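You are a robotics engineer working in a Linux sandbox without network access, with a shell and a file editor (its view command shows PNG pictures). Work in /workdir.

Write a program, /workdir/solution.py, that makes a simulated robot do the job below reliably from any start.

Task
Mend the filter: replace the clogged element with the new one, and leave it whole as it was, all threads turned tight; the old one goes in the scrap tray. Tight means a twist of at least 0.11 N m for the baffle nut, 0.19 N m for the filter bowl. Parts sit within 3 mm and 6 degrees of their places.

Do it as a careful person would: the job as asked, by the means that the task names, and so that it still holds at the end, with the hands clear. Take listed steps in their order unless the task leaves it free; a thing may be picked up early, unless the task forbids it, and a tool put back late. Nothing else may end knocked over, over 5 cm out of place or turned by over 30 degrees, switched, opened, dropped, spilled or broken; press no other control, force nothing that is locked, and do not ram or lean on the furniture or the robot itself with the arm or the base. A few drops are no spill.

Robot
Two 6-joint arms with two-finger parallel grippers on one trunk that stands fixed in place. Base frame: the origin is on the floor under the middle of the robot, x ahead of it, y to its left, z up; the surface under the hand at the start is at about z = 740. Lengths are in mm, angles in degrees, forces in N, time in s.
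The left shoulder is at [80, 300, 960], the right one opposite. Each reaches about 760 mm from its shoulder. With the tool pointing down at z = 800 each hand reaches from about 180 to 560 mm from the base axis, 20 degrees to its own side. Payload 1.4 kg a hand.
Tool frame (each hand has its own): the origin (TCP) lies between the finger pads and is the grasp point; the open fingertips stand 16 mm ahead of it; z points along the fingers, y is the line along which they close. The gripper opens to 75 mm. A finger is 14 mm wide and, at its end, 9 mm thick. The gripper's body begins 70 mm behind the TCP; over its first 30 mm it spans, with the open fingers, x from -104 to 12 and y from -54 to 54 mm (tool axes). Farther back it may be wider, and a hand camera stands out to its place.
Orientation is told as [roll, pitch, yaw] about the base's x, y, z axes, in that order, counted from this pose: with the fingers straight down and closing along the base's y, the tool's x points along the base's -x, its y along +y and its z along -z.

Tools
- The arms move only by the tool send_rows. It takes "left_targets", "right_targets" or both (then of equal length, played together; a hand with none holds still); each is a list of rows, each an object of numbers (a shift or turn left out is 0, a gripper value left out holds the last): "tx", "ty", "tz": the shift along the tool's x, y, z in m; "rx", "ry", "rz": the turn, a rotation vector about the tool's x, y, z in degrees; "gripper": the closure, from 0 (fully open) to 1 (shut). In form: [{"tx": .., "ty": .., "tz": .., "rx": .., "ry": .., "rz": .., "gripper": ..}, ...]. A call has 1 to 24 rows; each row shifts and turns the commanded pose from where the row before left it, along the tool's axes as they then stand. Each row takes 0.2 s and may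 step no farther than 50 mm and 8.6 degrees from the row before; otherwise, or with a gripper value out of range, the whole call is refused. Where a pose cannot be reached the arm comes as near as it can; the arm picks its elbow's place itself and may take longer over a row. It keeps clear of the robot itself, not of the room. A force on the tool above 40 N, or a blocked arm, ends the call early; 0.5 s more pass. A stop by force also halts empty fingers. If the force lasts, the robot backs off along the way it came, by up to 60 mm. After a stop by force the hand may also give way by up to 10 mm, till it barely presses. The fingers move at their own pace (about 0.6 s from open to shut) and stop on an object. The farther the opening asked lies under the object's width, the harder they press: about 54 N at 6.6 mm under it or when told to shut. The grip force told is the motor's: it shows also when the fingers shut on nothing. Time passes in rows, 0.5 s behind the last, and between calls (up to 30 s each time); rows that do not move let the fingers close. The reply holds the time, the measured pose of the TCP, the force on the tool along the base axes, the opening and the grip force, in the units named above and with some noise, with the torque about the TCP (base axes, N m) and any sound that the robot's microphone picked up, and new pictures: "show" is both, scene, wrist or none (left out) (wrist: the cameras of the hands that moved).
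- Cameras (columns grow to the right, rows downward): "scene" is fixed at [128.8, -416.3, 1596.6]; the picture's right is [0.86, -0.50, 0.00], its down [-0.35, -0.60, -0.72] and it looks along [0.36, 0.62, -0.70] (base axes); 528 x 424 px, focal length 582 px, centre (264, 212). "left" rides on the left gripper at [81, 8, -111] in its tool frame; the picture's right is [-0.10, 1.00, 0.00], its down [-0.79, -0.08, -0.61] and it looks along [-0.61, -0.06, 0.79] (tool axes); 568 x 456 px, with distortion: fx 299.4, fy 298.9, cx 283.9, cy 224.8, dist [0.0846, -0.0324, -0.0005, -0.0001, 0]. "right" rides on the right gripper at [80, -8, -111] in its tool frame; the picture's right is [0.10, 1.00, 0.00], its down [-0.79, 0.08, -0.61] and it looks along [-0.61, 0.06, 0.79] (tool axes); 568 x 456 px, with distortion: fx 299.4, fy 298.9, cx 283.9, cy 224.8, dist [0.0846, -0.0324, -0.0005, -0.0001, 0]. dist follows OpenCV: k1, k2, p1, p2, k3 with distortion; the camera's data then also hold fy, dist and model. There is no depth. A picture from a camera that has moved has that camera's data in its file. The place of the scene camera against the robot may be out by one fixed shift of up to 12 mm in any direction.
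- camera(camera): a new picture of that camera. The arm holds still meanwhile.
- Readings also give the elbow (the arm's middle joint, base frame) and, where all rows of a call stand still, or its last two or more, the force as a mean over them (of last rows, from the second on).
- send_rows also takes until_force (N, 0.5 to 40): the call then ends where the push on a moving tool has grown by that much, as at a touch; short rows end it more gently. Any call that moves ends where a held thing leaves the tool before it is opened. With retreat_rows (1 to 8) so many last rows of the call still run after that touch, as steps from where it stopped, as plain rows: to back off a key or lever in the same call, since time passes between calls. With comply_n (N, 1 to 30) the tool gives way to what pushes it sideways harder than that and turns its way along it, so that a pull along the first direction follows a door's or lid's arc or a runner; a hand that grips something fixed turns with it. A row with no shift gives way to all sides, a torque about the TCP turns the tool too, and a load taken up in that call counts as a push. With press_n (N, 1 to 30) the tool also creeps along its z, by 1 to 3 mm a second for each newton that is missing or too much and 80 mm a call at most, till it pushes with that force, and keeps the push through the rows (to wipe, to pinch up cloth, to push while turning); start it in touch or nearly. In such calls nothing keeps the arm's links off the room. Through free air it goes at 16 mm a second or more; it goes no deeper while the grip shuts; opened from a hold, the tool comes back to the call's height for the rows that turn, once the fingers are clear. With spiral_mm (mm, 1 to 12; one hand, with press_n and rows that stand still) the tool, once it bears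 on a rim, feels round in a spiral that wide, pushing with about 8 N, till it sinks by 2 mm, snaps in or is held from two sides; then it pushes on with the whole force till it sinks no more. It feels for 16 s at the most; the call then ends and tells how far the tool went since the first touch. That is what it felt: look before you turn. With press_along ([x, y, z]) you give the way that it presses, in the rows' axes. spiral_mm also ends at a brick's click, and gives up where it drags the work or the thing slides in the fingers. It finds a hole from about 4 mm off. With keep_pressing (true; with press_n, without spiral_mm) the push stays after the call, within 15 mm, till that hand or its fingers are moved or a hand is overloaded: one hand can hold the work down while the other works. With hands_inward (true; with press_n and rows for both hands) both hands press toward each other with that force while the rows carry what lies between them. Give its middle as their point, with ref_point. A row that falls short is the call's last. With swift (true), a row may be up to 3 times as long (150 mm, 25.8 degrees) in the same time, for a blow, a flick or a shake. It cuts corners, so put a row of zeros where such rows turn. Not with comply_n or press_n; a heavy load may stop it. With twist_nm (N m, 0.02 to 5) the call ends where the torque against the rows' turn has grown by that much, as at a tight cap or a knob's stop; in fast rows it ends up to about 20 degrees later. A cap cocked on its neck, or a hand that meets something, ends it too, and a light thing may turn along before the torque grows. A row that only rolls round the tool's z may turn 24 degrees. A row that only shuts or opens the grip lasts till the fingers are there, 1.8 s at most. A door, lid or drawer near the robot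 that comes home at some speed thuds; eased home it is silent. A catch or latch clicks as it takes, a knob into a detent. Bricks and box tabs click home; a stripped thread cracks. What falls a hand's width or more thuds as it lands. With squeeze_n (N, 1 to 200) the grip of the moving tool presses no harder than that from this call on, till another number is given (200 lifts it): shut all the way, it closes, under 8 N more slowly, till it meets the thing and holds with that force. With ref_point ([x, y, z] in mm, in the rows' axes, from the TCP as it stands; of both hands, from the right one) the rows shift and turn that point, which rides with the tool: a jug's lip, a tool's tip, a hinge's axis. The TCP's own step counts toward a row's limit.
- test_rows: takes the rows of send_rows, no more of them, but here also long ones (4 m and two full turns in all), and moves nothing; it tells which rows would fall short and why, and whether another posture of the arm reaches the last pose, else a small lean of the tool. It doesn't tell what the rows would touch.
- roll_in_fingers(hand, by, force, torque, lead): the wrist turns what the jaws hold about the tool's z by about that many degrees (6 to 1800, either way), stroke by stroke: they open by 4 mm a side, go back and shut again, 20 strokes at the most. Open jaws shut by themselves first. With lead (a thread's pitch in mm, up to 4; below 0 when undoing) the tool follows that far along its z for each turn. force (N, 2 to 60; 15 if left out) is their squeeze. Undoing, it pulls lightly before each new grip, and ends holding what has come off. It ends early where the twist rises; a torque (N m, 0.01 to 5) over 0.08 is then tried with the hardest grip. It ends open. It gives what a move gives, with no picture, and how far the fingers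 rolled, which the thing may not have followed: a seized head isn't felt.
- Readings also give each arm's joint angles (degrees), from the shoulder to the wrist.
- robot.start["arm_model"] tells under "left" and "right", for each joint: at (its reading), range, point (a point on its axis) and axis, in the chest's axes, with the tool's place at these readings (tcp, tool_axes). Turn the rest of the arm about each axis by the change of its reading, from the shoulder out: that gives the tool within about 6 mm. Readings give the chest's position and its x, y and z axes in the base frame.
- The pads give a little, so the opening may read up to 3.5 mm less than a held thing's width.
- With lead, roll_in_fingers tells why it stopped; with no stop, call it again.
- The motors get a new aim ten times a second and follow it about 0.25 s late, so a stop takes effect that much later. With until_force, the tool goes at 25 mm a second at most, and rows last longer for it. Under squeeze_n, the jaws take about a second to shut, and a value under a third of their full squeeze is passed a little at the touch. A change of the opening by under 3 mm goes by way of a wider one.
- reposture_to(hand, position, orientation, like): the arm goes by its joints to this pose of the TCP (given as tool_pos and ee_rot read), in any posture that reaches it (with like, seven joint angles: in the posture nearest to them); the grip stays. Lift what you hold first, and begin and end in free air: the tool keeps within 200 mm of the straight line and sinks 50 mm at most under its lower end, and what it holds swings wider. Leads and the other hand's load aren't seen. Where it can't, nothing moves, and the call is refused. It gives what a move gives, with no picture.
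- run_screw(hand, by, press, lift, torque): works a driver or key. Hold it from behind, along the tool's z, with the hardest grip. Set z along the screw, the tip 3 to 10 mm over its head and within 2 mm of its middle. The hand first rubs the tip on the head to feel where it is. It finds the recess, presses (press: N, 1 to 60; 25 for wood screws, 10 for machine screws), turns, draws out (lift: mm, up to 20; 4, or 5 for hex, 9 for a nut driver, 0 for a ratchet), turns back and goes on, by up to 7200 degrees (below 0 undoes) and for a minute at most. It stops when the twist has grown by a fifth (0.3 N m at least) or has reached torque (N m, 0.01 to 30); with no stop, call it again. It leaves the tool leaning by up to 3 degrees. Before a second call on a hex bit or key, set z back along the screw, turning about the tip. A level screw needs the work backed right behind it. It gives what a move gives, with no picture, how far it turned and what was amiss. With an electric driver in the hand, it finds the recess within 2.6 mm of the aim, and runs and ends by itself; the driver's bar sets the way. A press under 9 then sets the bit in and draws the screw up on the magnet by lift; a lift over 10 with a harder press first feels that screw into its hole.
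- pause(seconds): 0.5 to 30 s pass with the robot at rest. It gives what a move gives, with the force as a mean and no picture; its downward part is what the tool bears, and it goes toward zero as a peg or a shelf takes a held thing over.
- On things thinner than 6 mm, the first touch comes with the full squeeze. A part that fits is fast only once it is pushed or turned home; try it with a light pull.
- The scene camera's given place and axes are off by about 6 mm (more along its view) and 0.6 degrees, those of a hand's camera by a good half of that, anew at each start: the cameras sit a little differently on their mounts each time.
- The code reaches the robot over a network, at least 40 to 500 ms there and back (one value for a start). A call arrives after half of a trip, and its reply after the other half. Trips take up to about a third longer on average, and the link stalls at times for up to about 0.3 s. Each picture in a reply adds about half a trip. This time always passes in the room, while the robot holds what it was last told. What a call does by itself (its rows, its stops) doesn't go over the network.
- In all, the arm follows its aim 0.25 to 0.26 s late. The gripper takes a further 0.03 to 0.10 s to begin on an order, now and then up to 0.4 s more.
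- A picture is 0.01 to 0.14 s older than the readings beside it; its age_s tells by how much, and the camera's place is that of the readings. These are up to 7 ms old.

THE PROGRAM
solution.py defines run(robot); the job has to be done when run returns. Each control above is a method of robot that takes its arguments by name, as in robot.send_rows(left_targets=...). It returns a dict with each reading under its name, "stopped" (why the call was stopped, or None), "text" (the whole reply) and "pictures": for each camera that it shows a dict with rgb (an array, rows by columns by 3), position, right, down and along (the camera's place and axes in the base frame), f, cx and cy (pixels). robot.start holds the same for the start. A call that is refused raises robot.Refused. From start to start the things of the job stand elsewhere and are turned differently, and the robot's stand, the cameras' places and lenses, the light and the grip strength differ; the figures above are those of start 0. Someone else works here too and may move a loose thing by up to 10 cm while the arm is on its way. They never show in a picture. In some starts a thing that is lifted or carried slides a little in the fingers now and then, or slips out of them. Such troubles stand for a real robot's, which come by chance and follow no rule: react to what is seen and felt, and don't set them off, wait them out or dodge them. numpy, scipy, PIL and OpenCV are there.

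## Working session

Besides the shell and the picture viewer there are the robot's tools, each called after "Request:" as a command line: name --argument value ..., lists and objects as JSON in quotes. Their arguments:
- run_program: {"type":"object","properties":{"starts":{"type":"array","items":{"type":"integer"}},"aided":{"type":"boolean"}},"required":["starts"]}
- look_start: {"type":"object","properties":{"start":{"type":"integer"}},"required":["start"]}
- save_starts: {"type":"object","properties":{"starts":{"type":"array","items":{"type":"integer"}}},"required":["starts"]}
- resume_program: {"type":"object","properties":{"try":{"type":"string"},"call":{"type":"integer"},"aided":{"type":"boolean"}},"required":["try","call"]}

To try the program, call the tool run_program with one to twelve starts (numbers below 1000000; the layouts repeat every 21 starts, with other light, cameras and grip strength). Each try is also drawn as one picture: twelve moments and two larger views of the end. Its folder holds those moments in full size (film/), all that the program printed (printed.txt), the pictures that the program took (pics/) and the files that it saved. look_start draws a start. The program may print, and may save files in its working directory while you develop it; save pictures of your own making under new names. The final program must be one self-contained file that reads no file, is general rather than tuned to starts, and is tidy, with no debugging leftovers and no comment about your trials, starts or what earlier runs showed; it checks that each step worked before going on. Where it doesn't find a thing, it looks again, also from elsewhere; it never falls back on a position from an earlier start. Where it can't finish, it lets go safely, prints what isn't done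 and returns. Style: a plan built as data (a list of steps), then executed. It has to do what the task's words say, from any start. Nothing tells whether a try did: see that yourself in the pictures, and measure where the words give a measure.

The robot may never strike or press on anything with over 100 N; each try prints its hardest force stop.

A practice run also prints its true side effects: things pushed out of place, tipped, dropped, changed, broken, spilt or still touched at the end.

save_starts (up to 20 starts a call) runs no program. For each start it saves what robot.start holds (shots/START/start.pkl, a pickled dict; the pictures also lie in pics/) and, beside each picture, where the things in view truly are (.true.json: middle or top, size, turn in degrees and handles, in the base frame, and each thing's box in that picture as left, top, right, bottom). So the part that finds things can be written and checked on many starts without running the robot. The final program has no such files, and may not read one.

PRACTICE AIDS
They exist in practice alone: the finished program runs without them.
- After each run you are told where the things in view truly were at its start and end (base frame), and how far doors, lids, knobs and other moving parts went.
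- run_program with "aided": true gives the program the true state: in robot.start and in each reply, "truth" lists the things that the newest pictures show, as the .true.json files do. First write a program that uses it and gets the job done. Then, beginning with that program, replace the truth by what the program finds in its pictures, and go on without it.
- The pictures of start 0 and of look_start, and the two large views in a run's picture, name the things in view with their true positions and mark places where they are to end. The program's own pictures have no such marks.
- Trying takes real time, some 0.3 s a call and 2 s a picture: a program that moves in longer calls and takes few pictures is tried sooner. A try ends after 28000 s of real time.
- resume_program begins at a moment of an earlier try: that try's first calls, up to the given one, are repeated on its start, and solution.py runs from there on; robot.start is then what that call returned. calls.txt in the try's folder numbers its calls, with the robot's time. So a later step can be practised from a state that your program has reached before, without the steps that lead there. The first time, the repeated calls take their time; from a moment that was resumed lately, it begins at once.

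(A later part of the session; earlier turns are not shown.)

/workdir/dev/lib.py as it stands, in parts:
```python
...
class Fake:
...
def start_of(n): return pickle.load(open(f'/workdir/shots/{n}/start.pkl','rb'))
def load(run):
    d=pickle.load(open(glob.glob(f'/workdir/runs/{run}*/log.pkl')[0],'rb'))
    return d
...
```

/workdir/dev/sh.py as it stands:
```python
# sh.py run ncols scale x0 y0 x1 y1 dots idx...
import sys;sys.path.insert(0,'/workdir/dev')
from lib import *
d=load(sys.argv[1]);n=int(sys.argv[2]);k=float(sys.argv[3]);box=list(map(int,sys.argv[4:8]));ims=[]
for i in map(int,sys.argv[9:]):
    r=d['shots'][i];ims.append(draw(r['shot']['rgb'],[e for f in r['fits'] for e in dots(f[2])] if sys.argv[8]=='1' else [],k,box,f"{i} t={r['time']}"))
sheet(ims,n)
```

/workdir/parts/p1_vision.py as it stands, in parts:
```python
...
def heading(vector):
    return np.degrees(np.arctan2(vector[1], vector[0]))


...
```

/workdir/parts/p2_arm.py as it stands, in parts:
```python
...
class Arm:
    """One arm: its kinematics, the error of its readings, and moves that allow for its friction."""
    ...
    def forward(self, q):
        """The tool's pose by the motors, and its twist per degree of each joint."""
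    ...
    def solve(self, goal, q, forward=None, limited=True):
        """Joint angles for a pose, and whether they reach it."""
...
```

```bash
cd /workdir && cut -c1-175 runs/008_start3/printed.txt | head -150
```

```text
  1 t=0.8 l p=[397.3 304.2 883.7] lead=[ 0.05 -0.02  0.03 -0.01  0.    0.05] F=[0.6, 0.1, 0.5] T=[0.02, 0.01, 0.02] w=74.9 g=0.1  
  2 t=2.7 l p=[367.1 304.5 954.1] lead=[ 0.06 -1.11 -0.93  0.69  0.   -0.04] F=[0.5, 0.3, -1.9] T=[-0.02, 0.0, -0.01] w=74.9 g=0.1  
  3 t=4.7 l p=[339.  200.5 989.5] lead=[ 0.2  -1.16 -1.02  0.5   0.55  0.5 ] F=[-0.4, -0.4, -1.0] T=[-0.03, 0.0, 0.0] w=74.9 g=0.0  
  fit#0 fingers x=[-0.81 -0.04  3.42  0.17  0.09  0.03] share=0.92 n=72 merit=0.87
  5 t=7.1 l p=[329.3 109.9 988.2] lead=[ 0.32  1.27 -1.45  0.82 -0.23 -0.58] F=[-1.9, 1.8, -1.1] T=[0.01, -0.02, 0.06] w=74.9 g=0.0  
  fit#1 fingers x=[-0.12  0.08  0.08  0.06  0.04 -0.02] share=0.99 n=77 merit=0.96
  7 t=9.1 l p=[308.8  49.3 988.4] lead=[-0.01  1.   -1.28 -0.68 -0.47 -0.83] F=[-1.6, 1.6, -0.8] T=[0.01, 0.01, 0.01] w=74.9 g=0.2  
  fit#2 fingers x=[-0.04  0.   -0.    0.01  0.01 -0.01] share=1.00 n=78 merit=0.97
  9 t=11.2 l p=[356.1  20.  930.8] lead=[-0.4   1.26 -1.39 -0.65  0.47  0.59] F=[-2.2, 3.2, -0.3] T=[-0.01, 0.06, -0.05] w=74.9 g=0.2  
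  fit#3 fingers x=[-0.06  0.03  0.02  0.01  0.02 -0.03] share=1.00 n=78 merit=0.97
  11 t=13.1 l p=[385.1  -5.3 868.1] lead=[-0.35 -1.3   0.55 -0.93 -0.08 -0.12] F=[1.9, -1.5, 0.6] T=[-0.01, 0.02, 0.01] w=74.9 g=0.3  
  fit#4 locate x=[ 0.56  5.7  -3.95  1.61 -0.07 -2.74] share=0.99 n=126 merit=0.89
  13 t=15.9 l p=[438.38 -54.93 849.51] lead=[ 0.24  1.37 -1.36  0.84  0.5   0.57] F=[-2.1, 2.0, -0.1] T=[0.0, 0.0, -0.01] w=74.9 g=0.1  
  14 t=17.1 l p=[436.96 -54.22 846.53] lead=[ 0.32  1.25 -0.3   0.61  0.14 -0.01] F=[-1.1, 1.5, -0.7] T=[-0.05, 0.06, 0.02] w=74.9 g=0.0  
  15 t=18.4 l p=[437.37 -54.33 847.52] lead=[ 0.38 -1.19  0.58 -0.82  0.13  0.02] F=[3.1, -2.1, -0.5] T=[0.02, 0.06, 0.02] w=74.9 g=0.0  
  16 t=19.6 l p=[436.17 -55.22 846.52] lead=[ 0.24  1.24 -0.41 -0.13  0.04  0.02] F=[0.1, 0.0, -0.4] T=[0.04, -0.01, 0.01] w=74.9 g=0.0  
  fit#5 locate x=[ 2.38  2.3   0.21  0.42  0.28 -0.04] share=0.89 n=82 merit=0.74
stroke 0
  18 t=23.2 l p=[438.42 -54.2  848.27] lead=[-0.2   1.88 -2.28  1.58 -0.56 -0.75] F=[-3.0, 2.4, -0.4] T=[-0.02, -0.03, 0.02] w=74.9 g=0.0  
  fit#6 locate x=[ 1.01 -2.47  0.58 -2.24 -0.18  0.33] share=1.00 n=20 merit=0.90
  TRUTH filter bowl [437.0, -55.0, 844.0] yaw -135.0 tilt 0 [798.0, 890.0]
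  20 t=24.8 l p=[436.45 -55.72 847.46] lead=[ 0.3   1.67 -1.74  1.07  0.62 -0.76] F=[-3.0, 1.7, -0.7] T=[-0.02, -0.02, -0.01] w=74.9 g=0.0  
  21 t=31.1 l p=[438.54 -54.51 848.73] lead=[ 0.45  1.21 -0.69  0.57  0.75  2.49] F=[0.1, 1.8, 0.6] T=[0.38, 0.35, -0.07] w=46.5 g=24.2  
  fit#7 locate x=[ 0.96 -1.18  0.15 -0.11 -0.55  0.06] share=1.00 n=21 merit=0.97
  TRUTH filter bowl [437.0, -55.0, 845.0] yaw -7.0 tilt 0 [799.0, 891.0]
  23 t=32.9 l p=[440.1  -55.12 850.89] lead=[ 0.17 -1.6  -2.01  1.56  0.11 -0.45] F=[-0.5, 2.1, -8.0] T=[-0.31, -0.28, -0.04] w=46.1 g=23.9  
    rise 2.0163540819718264
  24 t=33.7 l p=[440.78 -54.71 849.8 ] lead=[ 0.11 -0.19  0.13 -0.02  0.07 -0.12] F=[-0.1, -0.3, -2.4] T=[-0.16, -0.13, -0.01] w=46.1 g=23.9  
stroke 1
  25 t=39.1 l p=[438.12 -56.05 847.44] lead=[-0.2   1.05 -0.69  0.54 -0.49 -0.77] F=[-3.8, 2.3, -0.2] T=[0.01, -0.01, -0.01] w=74.9 g=0.0  
  fit#8 locate x=[-0.83  0.53  0.12  0.19  0.19 -0.14] share=1.00 n=22 merit=0.89
  TRUTH filter bowl [437.0, -55.0, 845.0] yaw -7.0 tilt 0 [799.0, 891.0]
  27 t=46.0 l p=[440.27 -54.51 849.38] lead=[ 0.41  1.28 -1.35  1.85  0.24  3.1 ] F=[1.3, 1.1, -0.7] T=[0.66, 0.38, -0.08] w=46.1 g=21.4  
  28 t=47.5 l p=[441.07 -54.32 850.97] lead=[ 0.07 -1.59 -1.96  1.88 -0.15 -0.49] F=[1.0, -0.4, -7.0] T=[0.27, -0.1, 0.0] w=45.6 g=21.0  
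    rise 1.5899170302615175
  29 t=48.3 l p=[441.65 -53.52 849.97] lead=[ 0.1  -0.13  0.02  0.   -0.04 -0.06] F=[1.5, -1.5, -3.3] T=[0.27, 0.1, 0.02] w=45.6 g=20.7  
stroke 2
  30 t=53.6 l p=[437.27 -55.3  850.04] lead=[-0.32  1.52 -1.44  1.03 -0.84 -0.89] F=[-2.8, 2.3, -0.1] T=[-0.01, -0.02, 0.01] w=74.9 g=0.0  
  31 t=60.3 l p=[440.58 -54.63 851.78] lead=[ 0.35  1.59 -1.17  1.63 -0.02  2.71] F=[0.0, 1.1, 0.8] T=[0.52, 0.39, -0.07] w=46.1 g=25.6  
  fit#9 locate x=[ 0.54 -0.36 -0.17  0.01 -0.04  0.18] share=1.00 n=19 merit=0.96
  TRUTH filter bowl [437.0, -55.0, 846.0] yaw -108.0 tilt 0 [800.0, 892.0]
  33 t=62.0 l p=[442.   -53.71 853.22] lead=[ 0.09 -1.65 -1.78  1.47 -0.39 -1.  ] F=[-1.8, 2.3, -9.7] T=[-0.02, -0.29, 0.09] w=46.1 g=25.6  
    rise 1.611848680014532
  34 t=63.1 l p=[442.3  -53.51 852.32] lead=[ 0.04 -0.09 -0.05  0.1  -0.01 -0.07] F=[-0.2, 0.0, -1.2] T=[0.07, -0.05, 0.0] w=46.1 g=25.0  
stroke 3
  35 t=68.4 l p=[437.22 -54.71 850.03] lead=[-0.3   1.39 -0.97  0.54 -0.92 -0.85] F=[-3.2, 2.2, 0.4] T=[0.02, 0.0, 0.02] w=75.0 g=0.1  
  36 t=74.8 l p=[440.92 -54.98 851.41] lead=[ 0.38  1.25 -0.56  1.24  0.01  2.93] F=[0.9, 0.2, -0.3] T=[0.66, 0.48, -0.06] w=46.5 g=26.1  
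  37 t=76.2 l p=[441.81 -53.89 852.71] lead=[ 0.09 -1.39 -2.07  1.84 -0.39 -0.35] F=[-0.4, 3.3, -8.4] T=[-0.05, -0.31, 0.05] w=46.5 g=25.7  
    rise 1.2996092481025698
  38 t=77.1 l p=[442.69 -53.29 851.71] lead=[ 0.11 -0.15  0.05  0.05 -0.02 -0.1 ] F=[0.3, 0.2, -2.4] T=[0.04, -0.13, -0.01] w=46.5 g=25.6  
stroke 4
  39 t=82.4 l p=[437.09 -54.7  849.03] lead=[-0.28  1.38 -1.14  0.7  -0.93 -0.76] F=[-3.8, 2.0, 0.5] T=[-0.04, -0.04, 0.02] w=74.9 g=0.0  
  fit#10 locate x=[-0.07 -0.46  0.24 -0.    0.04 -0.13] share=1.00 n=20 merit=0.93
  TRUTH filter bowl [437.0, -55.0, 847.0] yaw 21.0 tilt 0 [801.0, 893.0]
  41 t=89.3 l p=[440.44 -55.41 851.47] lead=[ 0.34  0.95 -0.31  0.97  0.05  2.64] F=[-0.7, 1.9, 0.2] T=[0.52, 0.3, -0.06] w=46.5 g=21.0  
  42 t=90.7 l p=[441.13 -54.54 853.09] lead=[ 0.14 -1.79 -1.33  1.1  -0.21 -0.54] F=[-1.8, 3.7, -9.4] T=[-0.24, -0.36, -0.05] w=46.5 g=20.9  
    rise 1.6179475711676332
  43 t=91.5 l p=[442.02 -53.93 852.49] lead=[ 0.12 -0.09  0.02  0.07  0.    0.02] F=[-0.5, 1.0, -2.4] T=[-0.13, -0.15, -0.06] w=46.5 g=20.7  
stroke 5
  44 t=96.8 l p=[436.95 -55.18 851.38] lead=[-0.19  1.04 -0.36 -0.   -0.61 -0.77] F=[-2.9, 2.3, 0.9] T=[0.02, -0.05, 0.01] w=75.1 g=0.0  
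  45 t=103.5 l p=[440.65 -55.21 853.45] lead=[ 0.32  1.05 -0.16  0.81 -0.09  2.77] F=[0.9, -0.5, -0.7] T=[0.65, 0.33, -0.03] w=45.9 g=20.6  
  46 t=105.0 l p=[441.25 -54.53 855.05] lead=[ 0.13 -1.43 -1.67  1.49 -0.1  -0.18] F=[0.0, -0.3, -6.0] T=[0.37, 0.01, 0.05] w=45.9 g=21.4  
    rise 1.5942568581356227
  47 t=105.9 l p=[441.83 -53.92 854.05] lead=[ 0.09 -0.05 -0.14  0.18 -0.   -0.01] F=[1.1, -1.6, -1.5] T=[0.39, 0.12, 0.08] w=45.9 g=21.0  
stroke 6
  48 t=111.2 l p=[437.55 -55.57 851.47] lead=[-0.22  0.91 -0.09 -0.08 -0.65 -0.59] F=[-2.6, 2.0, 0.3] T=[-0.01, -0.01, -0.01] w=75.2 g=0.2  
  49 t=117.5 l p=[440.05 -55.51 853.05] lead=[ 0.25  1.15 -0.59  1.38 -0.05  2.91] F=[0.2, 0.0, -0.3] T=[0.65, 0.45, -0.02] w=46.1 g=25.3  
  50 t=119.0 l p=[440.94 -54.62 854.34] lead=[ 0.15 -1.55 -1.39  1.4  -0.16 -0.28] F=[-0.1, 0.8, -8.7] T=[0.29, -0.06, 0.02] w=46.0 g=25.4  
    rise 1.292145432618554
  51 t=119.8 l p=[441.34 -54.72 853.64] lead=[ 0.02 -0.17  0.15 -0.02 -0.02 -0.09] F=[2.6, -0.9, -3.1] T=[0.34, 0.22, 0.01] w=46.0 g=24.8  
stroke 7
  52 t=125.1 l p=[437.25 -55.27 852.07] lead=[-0.24  0.81  0.08 -0.12 -0.69 -0.74] F=[-3.2, 1.5, -0.4] T=[0.03, -0.02, 0.01] w=75.2 g=0.0  
  53 t=131.6 l p=[439.76 -55.42 853.57] lead=[ 0.22  0.7   0.24  0.72 -0.05  3.09] F=[0.7, 0.7, 0.1] T=[0.68, 0.39, -0.05] w=46.5 g=26.0  
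  54 t=133.1 l p=[440.65 -54.63 855.16] lead=[ 0.16 -1.63 -1.07  1.21 -0.09 -0.38] F=[-0.3, 0.6, -7.4] T=[0.26, -0.07, 0.06] w=46.6 g=26.2  
    rise 1.5943784557287017
  55 t=133.9 l p=[441.34 -54.13 854.36] lead=[ 0.09 -0.08 -0.03  0.11 -0.   -0.01] F=[1.2, 0.2, -1.6] T=[0.35, 0.07, 0.06] w=46.6 g=25.6  
stroke 8
  56 t=139.2 l p=[437.65 -54.68 853.17] lead=[-0.11  0.53  0.69 -0.62 -0.52 -0.65] F=[-2.5, 2.4, 0.0] T=[-0.01, -0.04, 0.02] w=74.7 g=0.1  
  57 t=145.5 l p=[439.12 -54.86 854.36] lead=[0.47 0.71 0.43 0.08 0.49 1.42] F=[-1.1, 2.6, 0.5] T=[0.03, 0.0, -0.04] w=46.3 g=21.2  
  58 t=146.9 l p=[438.81 -53.1  859.88] lead=[ 0.19 -1.68  0.28 -0.59 -0.12 -0.61] F=[-2.1, 1.2, -1.0] T=[-0.03, -0.04, 0.01] w=46.3 g=20.5  
    rise 5.513970983605873
  fit#11 locate x=[-0.76 -0.52 -1.43  0.07  0.16 -0.13] share=1.00 n=19 merit=0.96
  TRUTH filter bowl [435.0, -53.0, 854.0] yaw -51.0 tilt 1 [808.0, 901.0]
  60 t=150.4 l p=[438.4  -53.96 864.98] lead=[-0.03 -2.47  0.78 -1.01 -0.89 -0.74] F=[0.7, -0.1, -1.5] T=[0.03, -0.02, 0.03] w=46.3 g=20.4  
  TRUTH filter bowl [435.0, -53.0, 861.0] yaw -116.0 tilt 1 [814.0, 908.0]
  62 t=152.8 l p=[432.75 -54.54 909.66] lead=[ 0.24 -2.38 -0.38 -0.18 -0.45 -0.04] F=[-0.9, 0.8, -1.9] T=[-0.02, -0.04, 0.03] w=46.3 g=21.1  
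  TRUTH filter bowl [431.0, -52.0, 905.0] yaw -117.0 tilt 1 [859.0, 952.0]
CHECKPOINT bowl_off call 63
  64 t=155.5 l p=[281.21 -52.18 917.38] lead=[ 0.41 -1.71  1.12 -1.61  0.59  0.54] F=[0.6, -1.5, -0.6] T=[0.03, -0.02, 0.0] w=46.3 g=21.0  
  65 t=157.5 l p=[279.29 -52.96 800.02] lead=[ 0.25  0.72  0.87 -1.86 -0.06 -0.3 ] F=[0.1, 0.6, -0.1] T=[0.05, 0.01, 0.03] w=46.3 g=20.6  
  66 t=158.8 l p=[282.9  -53.85 801.88] lead=[ 0.21 -1.79 -0.08 -1.45  0.03 -0.53] F=[0.3, -0.4, -1.6] T=[0.02, 0.03, 0.02] w=46.3 g=20.9  
  67 t=160.0 l p=[281.12 -54.55 800.99] lead=[ 0.27  0.64 -0.2   0.02 -0.05  0.61] F=[-0.8, 1.2, -1.2] T=[-0.02, -0.01, -0.04] w=46.3 g=21.0  
  68 t=161.2 l p=[281.21 -54.06 801.69] lead=[ 0.17 -1.77 -0.22 -0.11  0.04  0.23] F=[0.1, -0.1, -2.0] T=[-0.04, -0.02, -0.01] w=46.3 g=20.7  
  TRUTH filter bowl [282.0, -49.0, 797.0] yaw -131.0 tilt 1 [750.0, 844.0]
  70 t=163.2 l p=[281.29 -54.89 789.54] lead=[ 0.2   1.11  1.33 -2.69  0.02  0.18] F=[-0.6, 1.3, 3.8] T=[0.01, 0.07, -0.02] w=46.3 g=20.6  
  TRUTH filter bowl [282.0, -50.0, 786.0] yaw -131.0 tilt 1 [740.0, 833.0]
  72 t=164.5 l p=[282.93 -57.78 790.2 ] lead=[ 0.16  1.01  1.34 -1.8  -0.05  0.17] F=[0.2, 0.2, 0.8] T=[0.07, 0.01, -0.05] w=75.1 g=0.0  
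  TRUTH filter bowl [282.0, -49.0, 786.0] yaw -131.0 tilt 0 [740.0, 832.0]
  74 t=166.5 l p=[246.21   1.75 814.24] lead=[ 0.16 -1.28  1.2  -0.14  0.03  0.16] F=[1.0, -2.0, -1.3] T=[0.02, -0.02, 0.03] w=75.1 g=0.0  
  76 t=168.5 l p=[245.36   4.38 911.3 ] lead=[ 0.33 -0.95 -0.72  0.71  0.02  0.32] F=[0.3, 0.5, -0.6] T=[-0.07, 0.0, 0.0] w=75.1 g=0.1  
  78 t=171.2 l p=[407.42 -29.04 908.23] lead=[ 0.04  0.74 -0.5   0.39  0.75  0.63] F=[-2.4, 1.7, -1.5] T=[-0.01, -0.01, -0.04] w=75.1 g=0.0  
  fit#19 locate x=[-0.88 -0.76  1.45  0.33  0.15 -0.04] share=0.97 n=74 merit=0.91
  80 t=174.2 l p=[435.48 -56.15 855.31] lead=[-0.3   0.72  0.06 -2.1  -0.32 -0.04] F=[-2.5, 2.0, -0.6] T=[0.01, 0.0, 0.02] w=55.0 g=0.0  
  81 t=175.4 l p=[440.01 -57.92 857.55] lead=[-0.13 -1.23  1.74 -1.78 -0.16  0.03] F=[1.7, -1.1, -0.2] T=[0.03, -0.01, 0.01] w=55.0 g=0.1  
  82 t=176.6 l p=[435.33 -53.84 851.72] lead=[ 0.03 -0.35  1.52  0.09  0.47 -0.1 ] F=[1.8, 0.0, 0.6] T=[-0.01, 0.02, 0.0] w=55.0 g=0.1  
  83 t=177.9 l p=[436.72 -53.53 853.21] lead=[-0.12 -1.17 -0.23 -1.95 -0.36 -0.03] F=[-1.9, -0.3, -0.8] T=[0.0, 0.01, 0.02] w=55.0 g=0.0  
  fit#20 locate x=[-0.06  0.62 -1.78 -0.04 -0.01  0.07] share=0.93 n=67 merit=0.83
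  85 t=179.5 l p=[436.69 -54.41 851.32] lead=[ 0.05  0.65 -0.61  0.62 -0.37 -0.04] F=[-1.6, 1.1, 1.3] T=[0.0, -0.04, 0.02] w=55.0 g=0.1  
  86 t=180.8 l p=[436.57 -53.12 852.43] lead=[ 0.06 -1.16 -0.73  0.47  0.04 -0.05] F=[-1.1, -0.8, -1.8] T=[-0.04, -0.03, -0.01] w=55.0 g=0.1  
  87 t=182.0 l p=[437.61 -55.02 853.91] lead=[ 0.07 -0.32 -0.45 -0.69  0.03 -0.02] F=[-1.1, 0.1, -0.3] T=[0.0, 0.03, -0.02] w=55.0 g=0.1  
CHECKPOINT at_nut call 87
stroke 0
  88 t=185.3 l p=[438.02 -55.38 857.3 ] lead=[-0.2   0.72  0.2  -0.08 -0.65 -0.64] F=[-2.6, 2.1, 0.0] T=[-0.02, -0.05, 0.01] w=55.0 g=0.1  
  fit#21 locate x=[ 0.07 -2.22  0.76  0.61 -0.38 -0.  ] share=0.92 n=44 merit=0.83
  TRUTH baffle nut [437.0, -55.0, 842.0] yaw -135.0 tilt 0 [836.0, 849.0]
  90 t=186.9 l p=[438.6  -56.55 851.67] lead=[-0.3  -1.52  1.93 -1.53 -0.87 -0.64] F=[2.9, -1.9, 0.2] T=[0.02, 0.02, 0.05] w=55.0 g=0.1  
  91 t=188.1 l p=[436.47 -54.39 850.71] lead=[-0.27 -2.01  2.18 -0.17 -0.86  0.07] F=[4.0, -1.8, -0.6] T=[0.04, -0.02, 0.0] w=55.0 g=0.0  
  92 t=195.2 l p=[434.77 -56.86 849.23] lead=[ 0.06  0.59 -0.76  0.94  1.5   1.17] F=[-1.2, 1.6, -0.7] T=[0.21, 0.16, -0.04] w=31.1 g=16.1  
  fit#22 locate x=[ 0.34  1.19 -0.64 -0.58 -0.34  0.16] share=0.94 n=51 merit=0.89
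  TRUTH baffle nut [437.0, -55.0, 843.0] yaw -6.0 tilt 0 [836.0, 849.0]
  94 t=197.0 l p=[435.71 -55.27 849.98] lead=[-0.02 -2.04 -0.92  1.19 -0.17 -0.1 ] F=[0.7, 0.8, -4.1] T=[0.13, 0.03, 0.0] w=31.1 g=16.3  
    rise 1.3945934552223207
  95 t=197.8 l p=[435.5  -55.17 848.89] lead=[-0.02 -0.11 -0.05  0.04 -0.04 -0.07] F=[-0.5, 0.9, 1.0] T=[0.15, 0.09, 0.01] w=31.1 g=16.6  
stroke 1
  96 t=203.2 l p=[437.05 -54.54 854.76] lead=[-0.13  0.72  0.05 -0.14 -0.55 -0.72] F=[-2.3, 1.5, -1.1] T=[0.03, 0.03, 0.04] w=55.0 g=0.1  
  fit#23 locate x=[-0.62 -0.45  0.55  0.15 -0.01 -0.17] share=0.94 n=46 merit=0.85
  TRUTH baffle nut [437.0, -55.0, 843.0] yaw -6.0 tilt 0 [836.0, 849.0]
  98 t=210.1 l p=[435.76 -56.14 855.81] lead=[ 0.17  1.22 -0.54  0.53  1.43  2.06] F=[-2.0, 1.9, 0.2] T=[0.2, 0.15, -0.05] w=30.3 g=16.0  
  99 t=211.6 l p=[436.44 -55.37 857.71] lead=[ 0.1  -2.07 -0.74  0.74 -0.08 -0.68] F=[0.3, 2.5, -6.5] T=[-0.05, -0.16, -0.04] w=30.2 g=15.4  
    rise 1.9003204420473594
  100 t=212.4 l p=[436.62 -55.16 856.61] lead=[ 0.02 -0.15  0.03  0.02 -0.03 -0.02] F=[-0.1, 0.6, -3.3] T=[-0.02, -0.01, -0.02] w=30.2 g=15.7  
stroke 2
  101 t=217.7 l p=[437.94 -55.66 854.69] lead=[-0.16  0.27  0.89 -0.6  -0.66 -0.68] F=[-3.7, 1.3, -0.4] T=[0.03, 0.01, 0.04] w=55.2 g=0.1  
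  102 t=224.2 l p=[435.94 -55.53 854.82] lead=[0.16 0.59 0.33 0.01 1.19 1.9 ] F=[-2.5, 2.0, 0.2] T=[0.19, 0.04, -0.05] w=30.9 g=15.6  
  fit#24 locate x=[ 1.41  0.6   0.07 -0.04 -0.12  0.47] share=1.00 n=51 merit=0.93
  TRUTH baffle nut [437.0, -55.0, 844.0] yaw -107.0 tilt 0 [837.0, 850.0]
  104 t=226.1 l p=[438.22 -54.14 856.68] lead=[ 0.04 -2.23 -0.12  0.49 -0.36 -0.83] F=[-0.2, 1.9, -6.3] T=[0.04, -0.08, 0.02] w=30.9 g=16.0  
    rise 1.7906897106528277
  105 t=226.9 l p=[438.51 -54.14 855.78] lead=[ 0.03 -0.09 -0.04  0.14  0.01  0.03] F=[-1.2, 1.7, -4.2] T=[0.09, 0.0, 0.01] w=30.9 g=15.6  
stroke 3
  106 t=232.2 l p=[437.51 -55.26 855.44] lead=[-0.15  0.69  0.14  0.2  -0.68 -0.77] F=[-2.4, 0.6, 0.4] T=[0.02, 0.01, 0.01] w=54.7 g=0.1  
  107 t=238.7 l p=[437.77 -55.53 855.77] lead=[0.23 0.82 0.01 0.7  0.9  1.63] F=[-1.7, 2.7, 0.6] T=[0.13, 0.09, -0.04] w=31.1 g=15.8  
  108 t=240.1 l p=[438.25 -54.75 857.27] lead=[ 0.08 -1.88 -1.12  1.48 -0.11 -0.57] F=[-0.7, 1.9, -7.5] T=[0.0, -0.14, 0.0] w=31.1 g=15.4  
    rise 1.4943205906578214
  109 t=241.4 l p=[439.03 -54.23 856.17] lead=[ 0.1  -0.11 -0.06  0.16  0.    0.  ] F=[-0.5, 0.4, -0.9] T=[0.05, 0.05, -0.03] w=31.1 g=16.1  
stroke 4
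  110 t=246.7 l p=[435.81 -54.38 854.95] lead=[-0.18  0.7   0.06 -0.02 -0.71 -0.9 ] F=[-4.2, 2.1, 0.0] T=[-0.02, -0.01, 0.03] w=55.0 g=0.1  
  fit#25 locate x=[-0.72  0.08  0.45  0.11  0.11 -0.29] share=0.92 n=46 merit=0.86
  TRUTH baffle nut [437.0, -55.0, 844.0] yaw 23.0 tilt 0 [837.0, 850.0]
  112 t=248.4 l p=[436.58 -55.07 854.41] lead=[-0.22 -1.85  1.99 -1.48 -0.17  0.02] F=[2.9, -1.9, 0.6] T=[0.05, 0.07, 0.01] w=55.0 g=0.0  
```

```bash
cd /workdir && python3 dev/sh.py 008 4 0.88 0 0 568 456 1 0 1 2 3 13 14 15 16 17 18 19 20 21 22 27 28
```

```text
(no output)
```

View /workdir/dev/z.png

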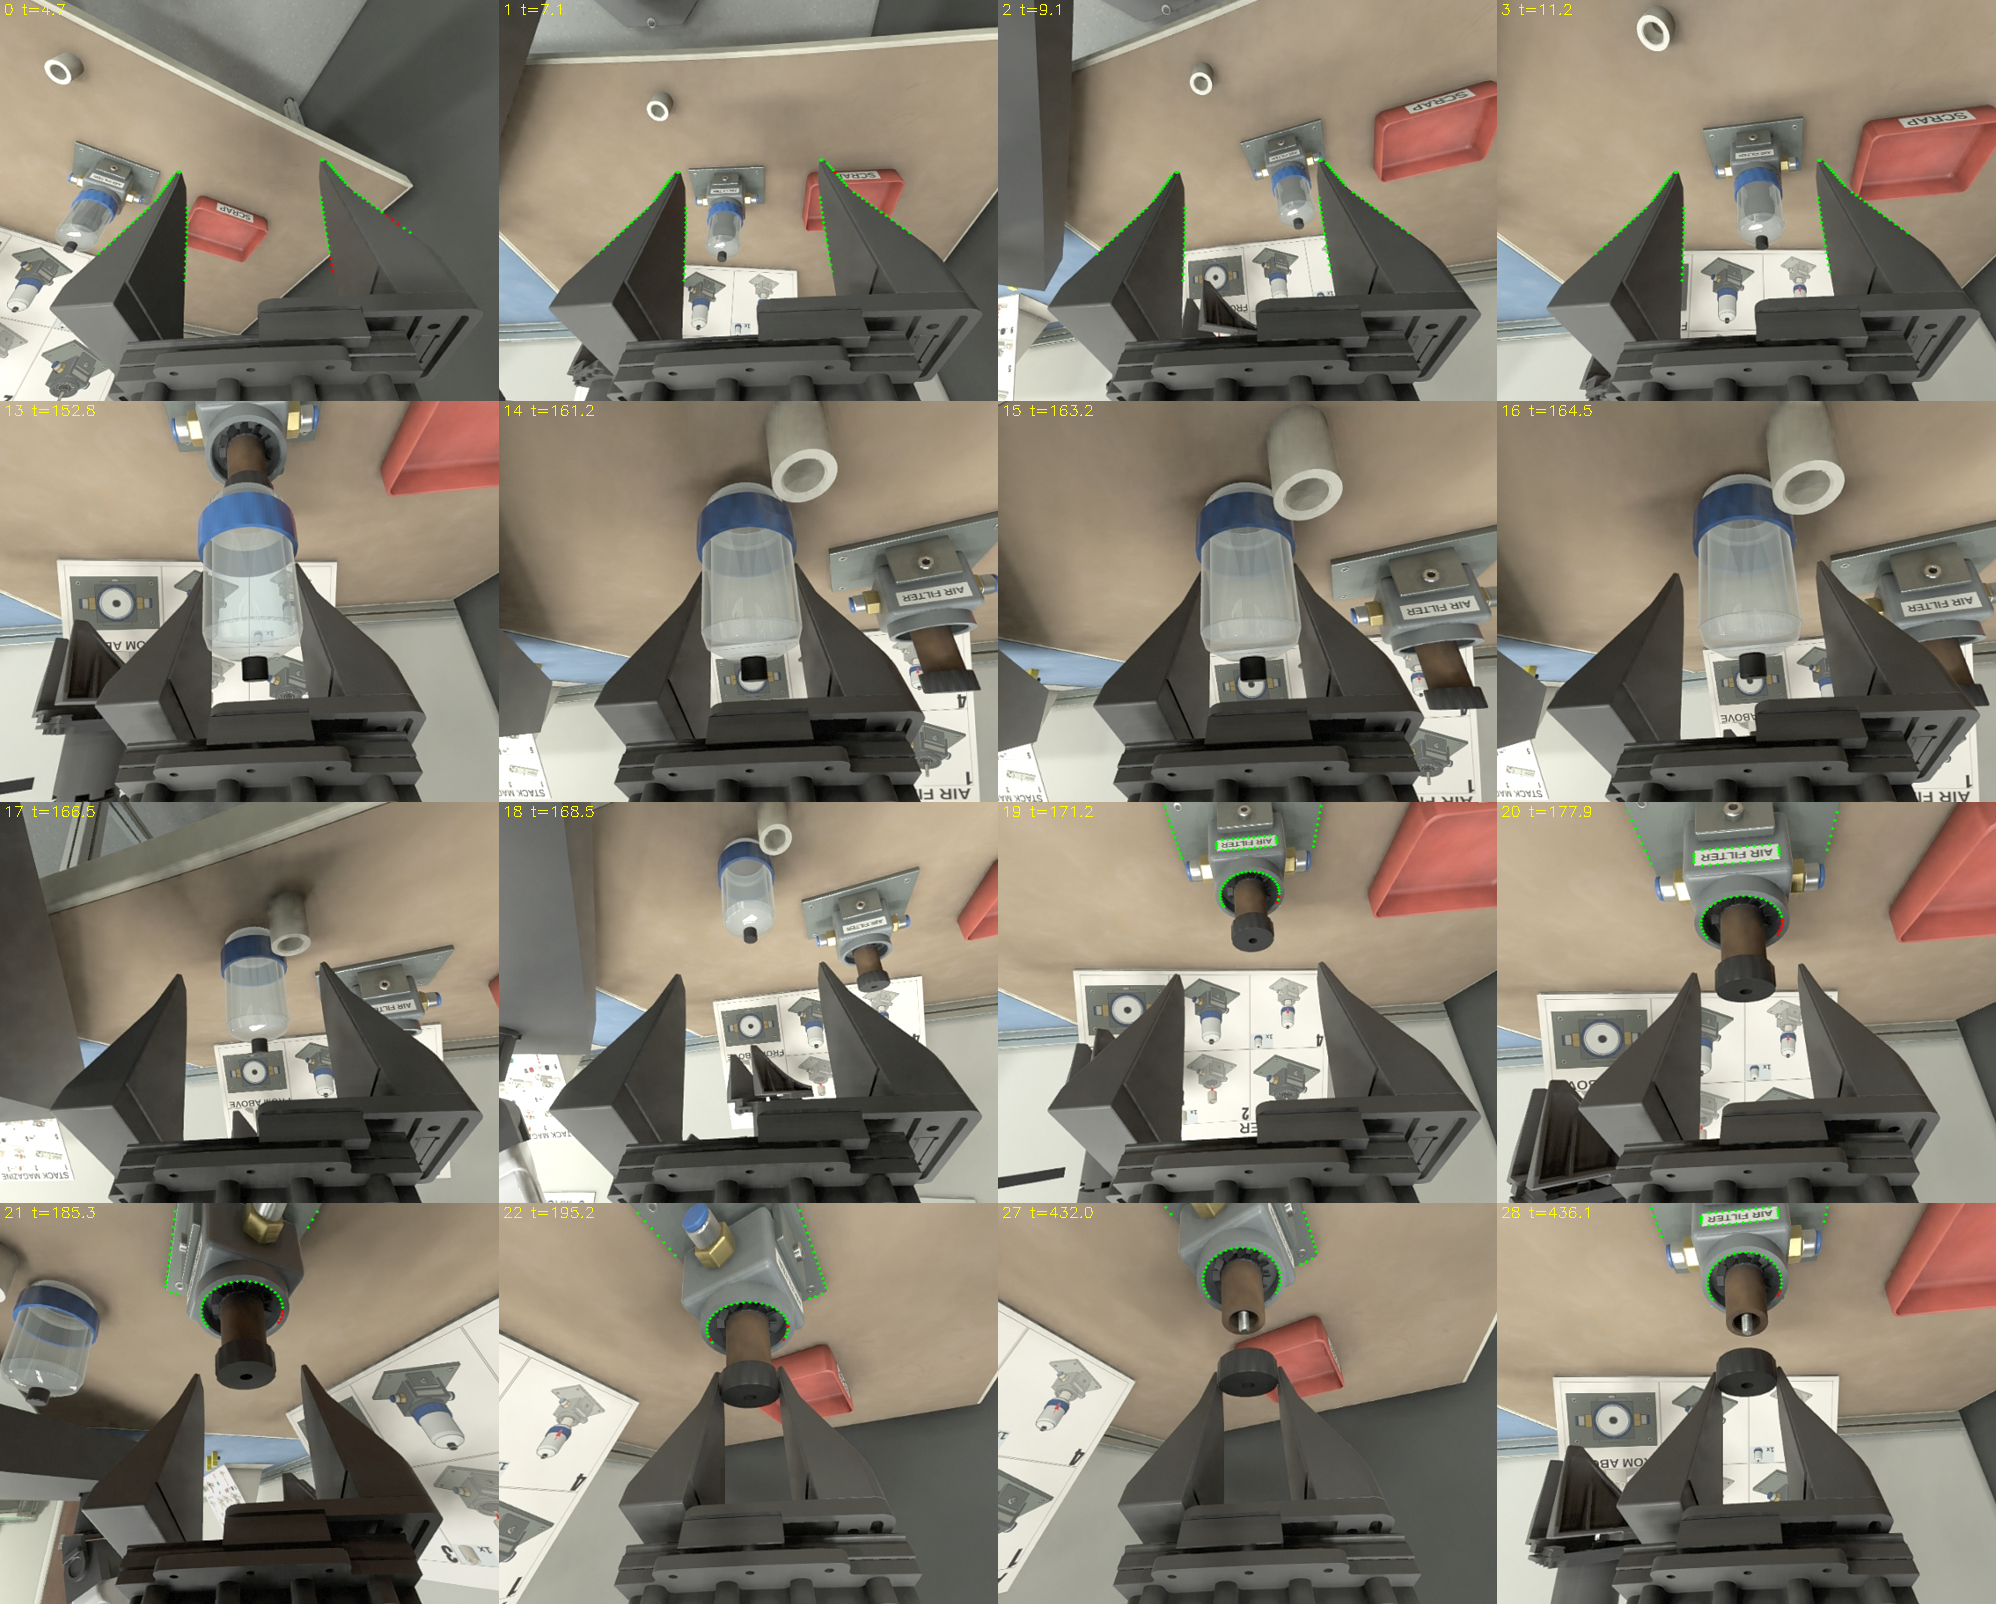

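```bash
cd /workdir && cat > dev/t.py <<'E'
from lib import *
from scipy.optimize import least_squares
d=load('008');L=d['log'];a=Arm(Fake(start_of(3)),'left')
def J_(q):
    J=a.forward(q)[1].copy();J[:3]=np.degrees(J[:3])/1000;return J
def W(r): return np.r_[r['reply'].get('left_mean force',r['reply']['left_force']),r['reply']['left_ft_torque']]
def model(r,p):
    J=J_(r['q']);tau=np.radians(r['aim']-r['q'])*np.r_[p[0],p[0],p[0],p[1],p[1],p[1]]
    return -np.linalg.solve(J@J.T+p[2]**2*np.eye(6),J@tau)
res=lambda p:np.concatenate([(model(r,p)-W(r))*[1,1,1,20,20,20] for r in L[:14]])
f=least_squares(res,[80,10,.1]);print(f.x,np.std(f.fun))
for r in L[:30]: print(r['reply']['time'],r['aim']-r['q'],W(r),model(r,f.x))
for r in L[14:50]:
    R=r['pose'][:3,:3];print(r['reply']['time'],r['q'],'lean',round(np.degrees(np.arcsin(R[2,1])),2),'yaw',round(heading(R[:,1])-90,2),'tilt',round(np.degrees(np.arccos(-R[2,2])),2),r['friction'].T.ravel())
E
cd dev; python3 t.py
```

```text
[4.58 2.06 0.31] 1.482656138528947
0.8 [ 0.05 -0.02  0.03 -0.01  0.    0.05] [0.6  0.1  0.5  0.02 0.01 0.02] [ 0.    0.01 -0.   -0.    0.    0.  ]
2.7 [ 0.06 -1.11 -0.93  0.69  0.   -0.04] [-0.68  0.01 -0.73 -0.02  0.   -0.01] [ 0.04  0.   -0.13 -0.    0.03  0.  ]
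4.7 [ 0.2  -1.16 -1.02  0.5   0.55  0.5 ] [-0.2   0.04 -1.18 -0.03  0.    0.  ] [ 0.06  0.02 -0.12 -0.01  0.04 -0.01]
7.1 [ 0.32  1.27 -1.45  0.82 -0.23 -0.58] [-1.98  1.09 -1.31  0.01 -0.02  0.06] [-0.13  0.1  -0.03 -0.02 -0.03  0.02]
9.1 [-0.01  1.   -1.28 -0.68 -0.47 -0.83] [-1.59  1.59 -0.86  0.01  0.01  0.01] [-0.13  0.09  0.03  0.01 -0.01  0.02]
11.2 [-0.4   1.26 -1.39 -0.65  0.47  0.59] [-1.82  1.86 -0.97 -0.01  0.06 -0.05] [-0.13  0.11  0.07 -0.01  0.   -0.02]
13.1 [-0.35 -1.3   0.55 -0.93 -0.08 -0.12] [ 1.55 -1.64 -0.29 -0.01  0.02  0.01] [ 0.07 -0.11 -0.04  0.04  0.03 -0.  ]
15.9 [ 0.24  1.37 -1.36  0.84  0.5   0.57] [-2.13  2.16 -0.2   0.    0.   -0.01] [-0.09  0.15  0.05 -0.03 -0.01 -0.02]
17.1 [ 0.32  1.25 -0.3   0.61  0.14 -0.01] [-1.23  1.6   0.55 -0.05  0.06  0.02] [-0.04  0.08  0.07 -0.03 -0.01  0.  ]
18.4 [ 0.38 -1.19  0.58 -0.82  0.13  0.02] [ 1.6  -1.22  0.11  0.02  0.06  0.02] [ 0.1  -0.04 -0.05  0.01  0.03  0.  ]
19.6 [ 0.24  1.24 -0.41 -0.13  0.04  0.02] [-0.33  0.12  0.38  0.04 -0.01  0.01] [-0.05  0.08  0.1  -0.01 -0.    0.  ]
23.2 [-0.2   1.88 -2.28  1.58 -0.56 -0.75] [-2.88  1.72 -0.49 -0.02 -0.03  0.02] [-0.18  0.09  0.07  0.   -0.03  0.03]
24.8 [ 0.3   1.67 -1.74  1.07  0.62 -0.76] [-2.84  2.16 -0.39 -0.02 -0.02 -0.01] [-0.11  0.1   0.08 -0.03 -0.    0.03]
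31.1 [ 0.45  1.21 -0.69  0.57  0.75  2.49] [ 0.1   1.8   0.6   0.38  0.35 -0.07] [ 0.05  0.15  0.09 -0.02  0.02 -0.07]
32.9 [ 0.17 -1.6  -2.01  1.56  0.11 -0.45] [-1.42  3.37 -8.54 -0.31 -0.28 -0.04] [-0.02  0.01 -0.22  0.01  0.01  0.02]
33.7 [ 0.11 -0.19  0.13 -0.02  0.07 -0.12] [-0.1  -0.3  -2.4  -0.16 -0.13 -0.01] [ 0.01 -0.01 -0.01 -0.    0.    0.01]
39.1 [-0.2   1.05 -0.69  0.54 -0.49 -0.77] [-3.09  1.67 -0.25  0.01 -0.01 -0.01] [-0.09  0.01  0.06  0.01 -0.02  0.02]
46.0 [ 0.41  1.28 -1.35  1.85  0.24  3.1 ] [ 1.3   1.1  -0.7   0.66  0.38 -0.08] [ 0.05  0.18  0.04 -0.02 -0.01 -0.09]
47.5 [ 0.07 -1.59 -1.96  1.88 -0.15 -0.49] [ 0.75 -0.36 -6.4   0.27 -0.1   0.  ] [-0.03  0.   -0.23  0.01 -0.01  0.02]
48.3 [ 0.1  -0.13  0.02  0.   -0.04 -0.06] [ 1.5  -1.5  -3.3   0.27  0.1   0.02] [ 0.01 -0.   -0.01  0.    0.    0.  ]
53.6 [-0.32  1.52 -1.44  1.03 -0.84 -0.89] [-3.27  2.41 -0.36 -0.01 -0.02  0.01] [-0.14  0.03  0.08  0.01 -0.03  0.03]
60.3 [ 0.35  1.59 -1.17  1.63 -0.02  2.71] [ 0.    1.1   0.8   0.52  0.39 -0.07] [ 0.03  0.17  0.08 -0.02 -0.02 -0.08]
62.0 [ 0.09 -1.65 -1.78  1.47 -0.39 -1.  ] [-1.14  2.9  -8.97 -0.02 -0.29  0.09] [-0.04 -0.02 -0.22  0.02 -0.01  0.04]
63.1 [ 0.04 -0.09 -0.05  0.1  -0.01 -0.07] [-0.2   0.   -1.2   0.07 -0.05  0.  ] [ 0.   -0.   -0.01 -0.   -0.    0.  ]
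68.4 [-0.3   1.39 -0.97  0.54 -0.92 -0.85] [-3.13  2.07 -0.2   0.02  0.    0.02] [-0.12  0.02  0.09  0.02 -0.03  0.02]
74.8 [ 0.38  1.25 -0.56  1.24  0.01  2.93] [ 0.9   0.2  -0.3   0.66  0.48 -0.06] [ 0.07  0.15  0.07 -0.01 -0.01 -0.08]
76.2 [ 0.09 -1.39 -2.07  1.84 -0.39 -0.35] [-1.34  2.33 -8.26 -0.05 -0.31  0.05] [-0.03  0.02 -0.22  0.01 -0.01  0.02]
77.1 [ 0.11 -0.15  0.05  0.05 -0.02 -0.1 ] [ 0.3   0.2  -2.4   0.04 -0.13 -0.01] [ 0.01 -0.   -0.01 -0.    0.    0.  ]
82.4 [-0.28  1.38 -1.14  0.7  -0.93 -0.76] [-2.59  2.21 -0.22 -0.04 -0.04  0.02] [-0.12  0.03  0.08  0.02 -0.03  0.02]
89.3 [ 0.34  0.95 -0.31  0.97  0.05  2.64] [-0.7   1.9   0.2   0.52  0.3  -0.06] [ 0.07  0.12  0.06 -0.01 -0.01 -0.07]
32.9 [ 48.64  52.88  57.29  56.64 118.77  68.89] lean 0.73 yaw 20.62 tilt 30.21 [ 0.05  0.39 -0.8   0.33  0.03 -0.1   0.25  1.34  1.11  0.88  0.58  0.65]
33.7 [ 48.53  53.08  57.16  56.66 118.69  69.01] lean 0.73 yaw 20.82 tilt 30.11 [ 0.05  0.39 -0.8   0.33  0.03 -0.1   0.25  1.34  1.11  0.88  0.58  0.65]
39.1 [ 39.58  54.29  55.18  58.12  63.15 -63.19] lean -0.16 yaw -108.27 tilt 30.0 [ 0.05  0.39 -0.8   0.33  0.03 -0.1   0.25  1.34  1.11  0.88  0.58  0.65]
46.0 [ 48.66  52.01  59.46  54.29 119.03  67.94] lean 0.37 yaw 19.72 tilt 30.79 [ 0.05 -0.13 -0.05 -0.17  0.08 -0.11  0.25  1.19  0.89  0.73  0.56  0.66]
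47.5 [ 48.64  51.96  59.23  54.53 119.25  68.32] lean 0.22 yaw 20.11 tilt 31.0 [ 0.05 -0.13 -0.05 -0.17  0.08 -0.11  0.25  1.19  0.89  0.73  0.56  0.66]
48.3 [ 48.55  52.09  59.22  54.53 119.29  68.38] lean 0.31 yaw 20.26 tilt 31.0 [ 0.05 -0.13 -0.05 -0.17  0.08 -0.11  0.25  1.19  0.89  0.73  0.56  0.66]
53.6 [ 39.69  53.02  57.02  56.65  63.56 -62.95] lean 0.47 yaw -108.22 tilt 29.86 [ 0.05 -0.13 -0.05 -0.17  0.08 -0.11  0.25  1.19  0.89  0.73  0.56  0.66]
60.3 [ 48.66  52.13  58.68  55.11 119.1   68.27] lean 0.38 yaw 20.02 tilt 30.8 [-0.04  0.22 -0.42  0.18 -0.19 -0.2   0.28  1.29  1.    0.83  0.64  0.68]
62.0 [ 48.53  52.42  57.75  56.23 119.29  69.07] lean 0.48 yaw 21.05 tilt 30.86 [-0.04  0.22 -0.42  0.18 -0.19 -0.2   0.28  1.29  1.    0.83  0.64  0.68]
63.1 [ 48.5   52.5   57.8   56.13 119.31  69.14] lean 0.48 yaw 21.15 tilt 30.86 [-0.04  0.22 -0.42  0.18 -0.19 -0.2   0.28  1.29  1.    0.83  0.64  0.68]
68.4 [ 39.55  53.61  55.85  57.94  63.23 -63.3 ] lean -0.07 yaw -108.28 tilt 29.87 [-0.04  0.22 -0.42  0.18 -0.19 -0.2   0.28  1.29  1.    0.83  0.64  0.68]
74.8 [ 48.64  52.08  58.81  54.96 118.94  67.88] lean 0.44 yaw 19.85 tilt 30.73 [-0.03  0.13 -0.08 -0.17 -0.25 -0.17  0.28  1.26  0.9   0.73  0.66  0.68]
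76.2 [ 48.52  52.03  58.61  55.26 119.08  68.06] lean 0.45 yaw 20.15 tilt 30.84 [-0.03  0.13 -0.08 -0.17 -0.25 -0.17  0.28  1.26  0.9   0.73  0.66  0.68]
77.1 [ 48.41  52.18  58.56  55.21 119.1   68.16] lean 0.46 yaw 20.35 tilt 30.84 [-0.03  0.13 -0.08 -0.17 -0.25 -0.17  0.28  1.26  0.9   0.73  0.66  0.68]
82.4 [ 39.54  53.47  56.35  57.47  63.16 -63.36] lean 0.02 yaw -108.33 tilt 29.98 [-0.03  0.13 -0.08 -0.17 -0.25 -0.17  0.28  1.26  0.9   0.73  0.66  0.68]
89.3 [ 48.67  52.33  58.35  55.49 118.97  68.33] lean 0.52 yaw 20.07 tilt 30.59 [-0.01  0.12 -0.2  -0.06 -0.26 -0.11  0.27  1.26  0.94  0.76  0.67  0.66]
90.7 [ 48.52  52.69  57.25  56.67 118.91  68.76] lean 0.69 yaw 20.58 tilt 30.39 [-0.01  0.12 -0.2  -0.06 -0.26 -0.11  0.27  1.26  0.94  0.76  0.67  0.66]
91.5 [ 48.4   52.77  57.22  56.6  118.91  68.74] lean 0.7 yaw 20.68 tilt 30.39 [-0.01  0.12 -0.2  -0.06 -0.26 -0.11  0.27  1.26  0.94  0.76  0.67  0.66]
96.8 [ 39.45  53.63  55.61  58.21  62.87 -63.16] lean -0.36 yaw -108.25 tilt 30.19 [-0.01  0.12 -0.2  -0.06 -0.26 -0.11  0.27  1.26  0.94  0.76  0.67  0.66]
103.5 [ 48.74  51.86  58.85  55.11 119.28  68.2 ] lean 0.37 yaw 19.96 tilt 30.99 [ 0.06 -0.14  0.38 -0.58 -0.02 -0.11  0.25  1.18  0.76  0.6   0.59  0.66]
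105.0 [ 48.67  51.68  58.84  55.22 119.37  68.26] lean 0.29 yaw 20.11 tilt 31.1 [ 0.06 -0.14  0.38 -0.58 -0.02 -0.11  0.25  1.18  0.76  0.6   0.59  0.66]
105.9 [ 48.58  51.73  58.98  55.04 119.37  68.27] lean 0.29 yaw 20.21 tilt 31.1 [ 0.06 -0.14  0.38 -0.58 -0.02 -0.11  0.25  1.18  0.76  0.6   0.59  0.66]
111.2 [ 39.56  53.4   55.99  57.75  63.24 -63.35] lean 0.16 yaw -108.46 tilt 29.99 [ 0.06 -0.14  0.38 -0.58 -0.02 -0.11  0.25  1.18  0.76  0.6   0.59  0.66]
117.5 [ 48.8   51.59  59.45  54.59 119.22  68.16] lean 0.19 yaw 19.86 tilt 31.0 [ 0.03 -0.25  0.6  -0.66 -0.05  0.02  0.26  1.15  0.7   0.58  0.6   0.62]
119.0 [ 48.69  51.44  59.46  54.7  119.33  68.46] lean 0.04 yaw 20.26 tilt 31.11 [ 0.03 -0.25  0.6  -0.66 -0.05  0.02  0.26  1.15  0.7   0.58  0.6   0.62]
119.8 [ 48.66  51.61  59.31  54.72 119.35  68.54] lean 0.04 yaw 20.36 tilt 31.11 [ 0.03 -0.25  0.6  -0.66 -0.05  0.02  0.26  1.15  0.7   0.58  0.6   0.62]
125.1 [ 39.54  53.34  55.98  57.84  63.23 -63.03] lean -0.02 yaw -108.16 tilt 29.98 [ 0.03 -0.25  0.6  -0.66 -0.05  0.02  0.26  1.15  0.7   0.58  0.6   0.62]
131.6 [ 48.81  51.92  58.68  55.35 119.2   67.91] lean 0.61 yaw 19.62 tilt 30.88 [ 0.02 -0.32  0.73 -0.69 -0.08 -0.08  0.26  1.13  0.66  0.57  0.61  0.65]
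133.1 [ 48.68  51.82  58.52  55.61 119.21  68.21] lean 0.45 yaw 20.02 tilt 30.89 [ 0.02 -0.32  0.73 -0.69 -0.08 -0.08  0.26  1.13  0.66  0.57  0.61  0.65]
133.9 [ 48.58  51.9   58.55  55.5  119.21  68.22] lean 0.45 yaw 20.12 tilt 30.89 [ 0.02 -0.32  0.73 -0.69 -0.08 -0.08  0.26  1.13  0.66  0.57  0.61  0.65]
139.2 [ 39.4   53.5   55.43  58.44  63.02 -63.25] lean -0.19 yaw -108.26 tilt 30.09 [ 0.02 -0.32  0.73 -0.69 -0.08 -0.08  0.26  1.13  0.66  0.57  0.61  0.65]
145.5 [ 48.63  51.6   58.98  55.64 118.75  69.62] lean -0.15 yaw 21.18 tilt 30.34 [ 0.12 -0.54  1.19 -1.07  0.05 -0.02  0.23  1.06  0.52  0.46  0.57  0.63]
146.9 [ 48.57  51.39  58.06  57.22 118.92  70.2 ] lean 0.04 yaw 21.78 tilt 30.34 [ 0.12 -0.54  1.19 -1.07  0.05 -0.02  0.23  1.06  0.52  0.46  0.57  0.63]
150.4 [43.77 40.   78.45 30.57 91.02  3.47] lean 0.3 yaw -42.95 tilt 29.53 [ 0.12 -0.54  1.19 -1.07  0.05 -0.02  0.23  1.06  0.52  0.46  0.57  0.63]
152.8 [44.01 37.17 72.76 39.24 90.22  3.34] lean -0.33 yaw -43.69 tilt 29.36 [ 0.18 -0.99  1.28 -1.07 -0.22 -0.09  0.21  1.48  0.49  0.46  0.66  0.65]
155.5 [ 58.59  14.58 104.22  29.91  90.99   3.39] lean 0.02 yaw -57.84 tilt 30.04 [ 0.1  -0.95  0.84 -0.74  0.05 -0.09  0.14  1.45  0.62  0.56  0.57  0.65]
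```

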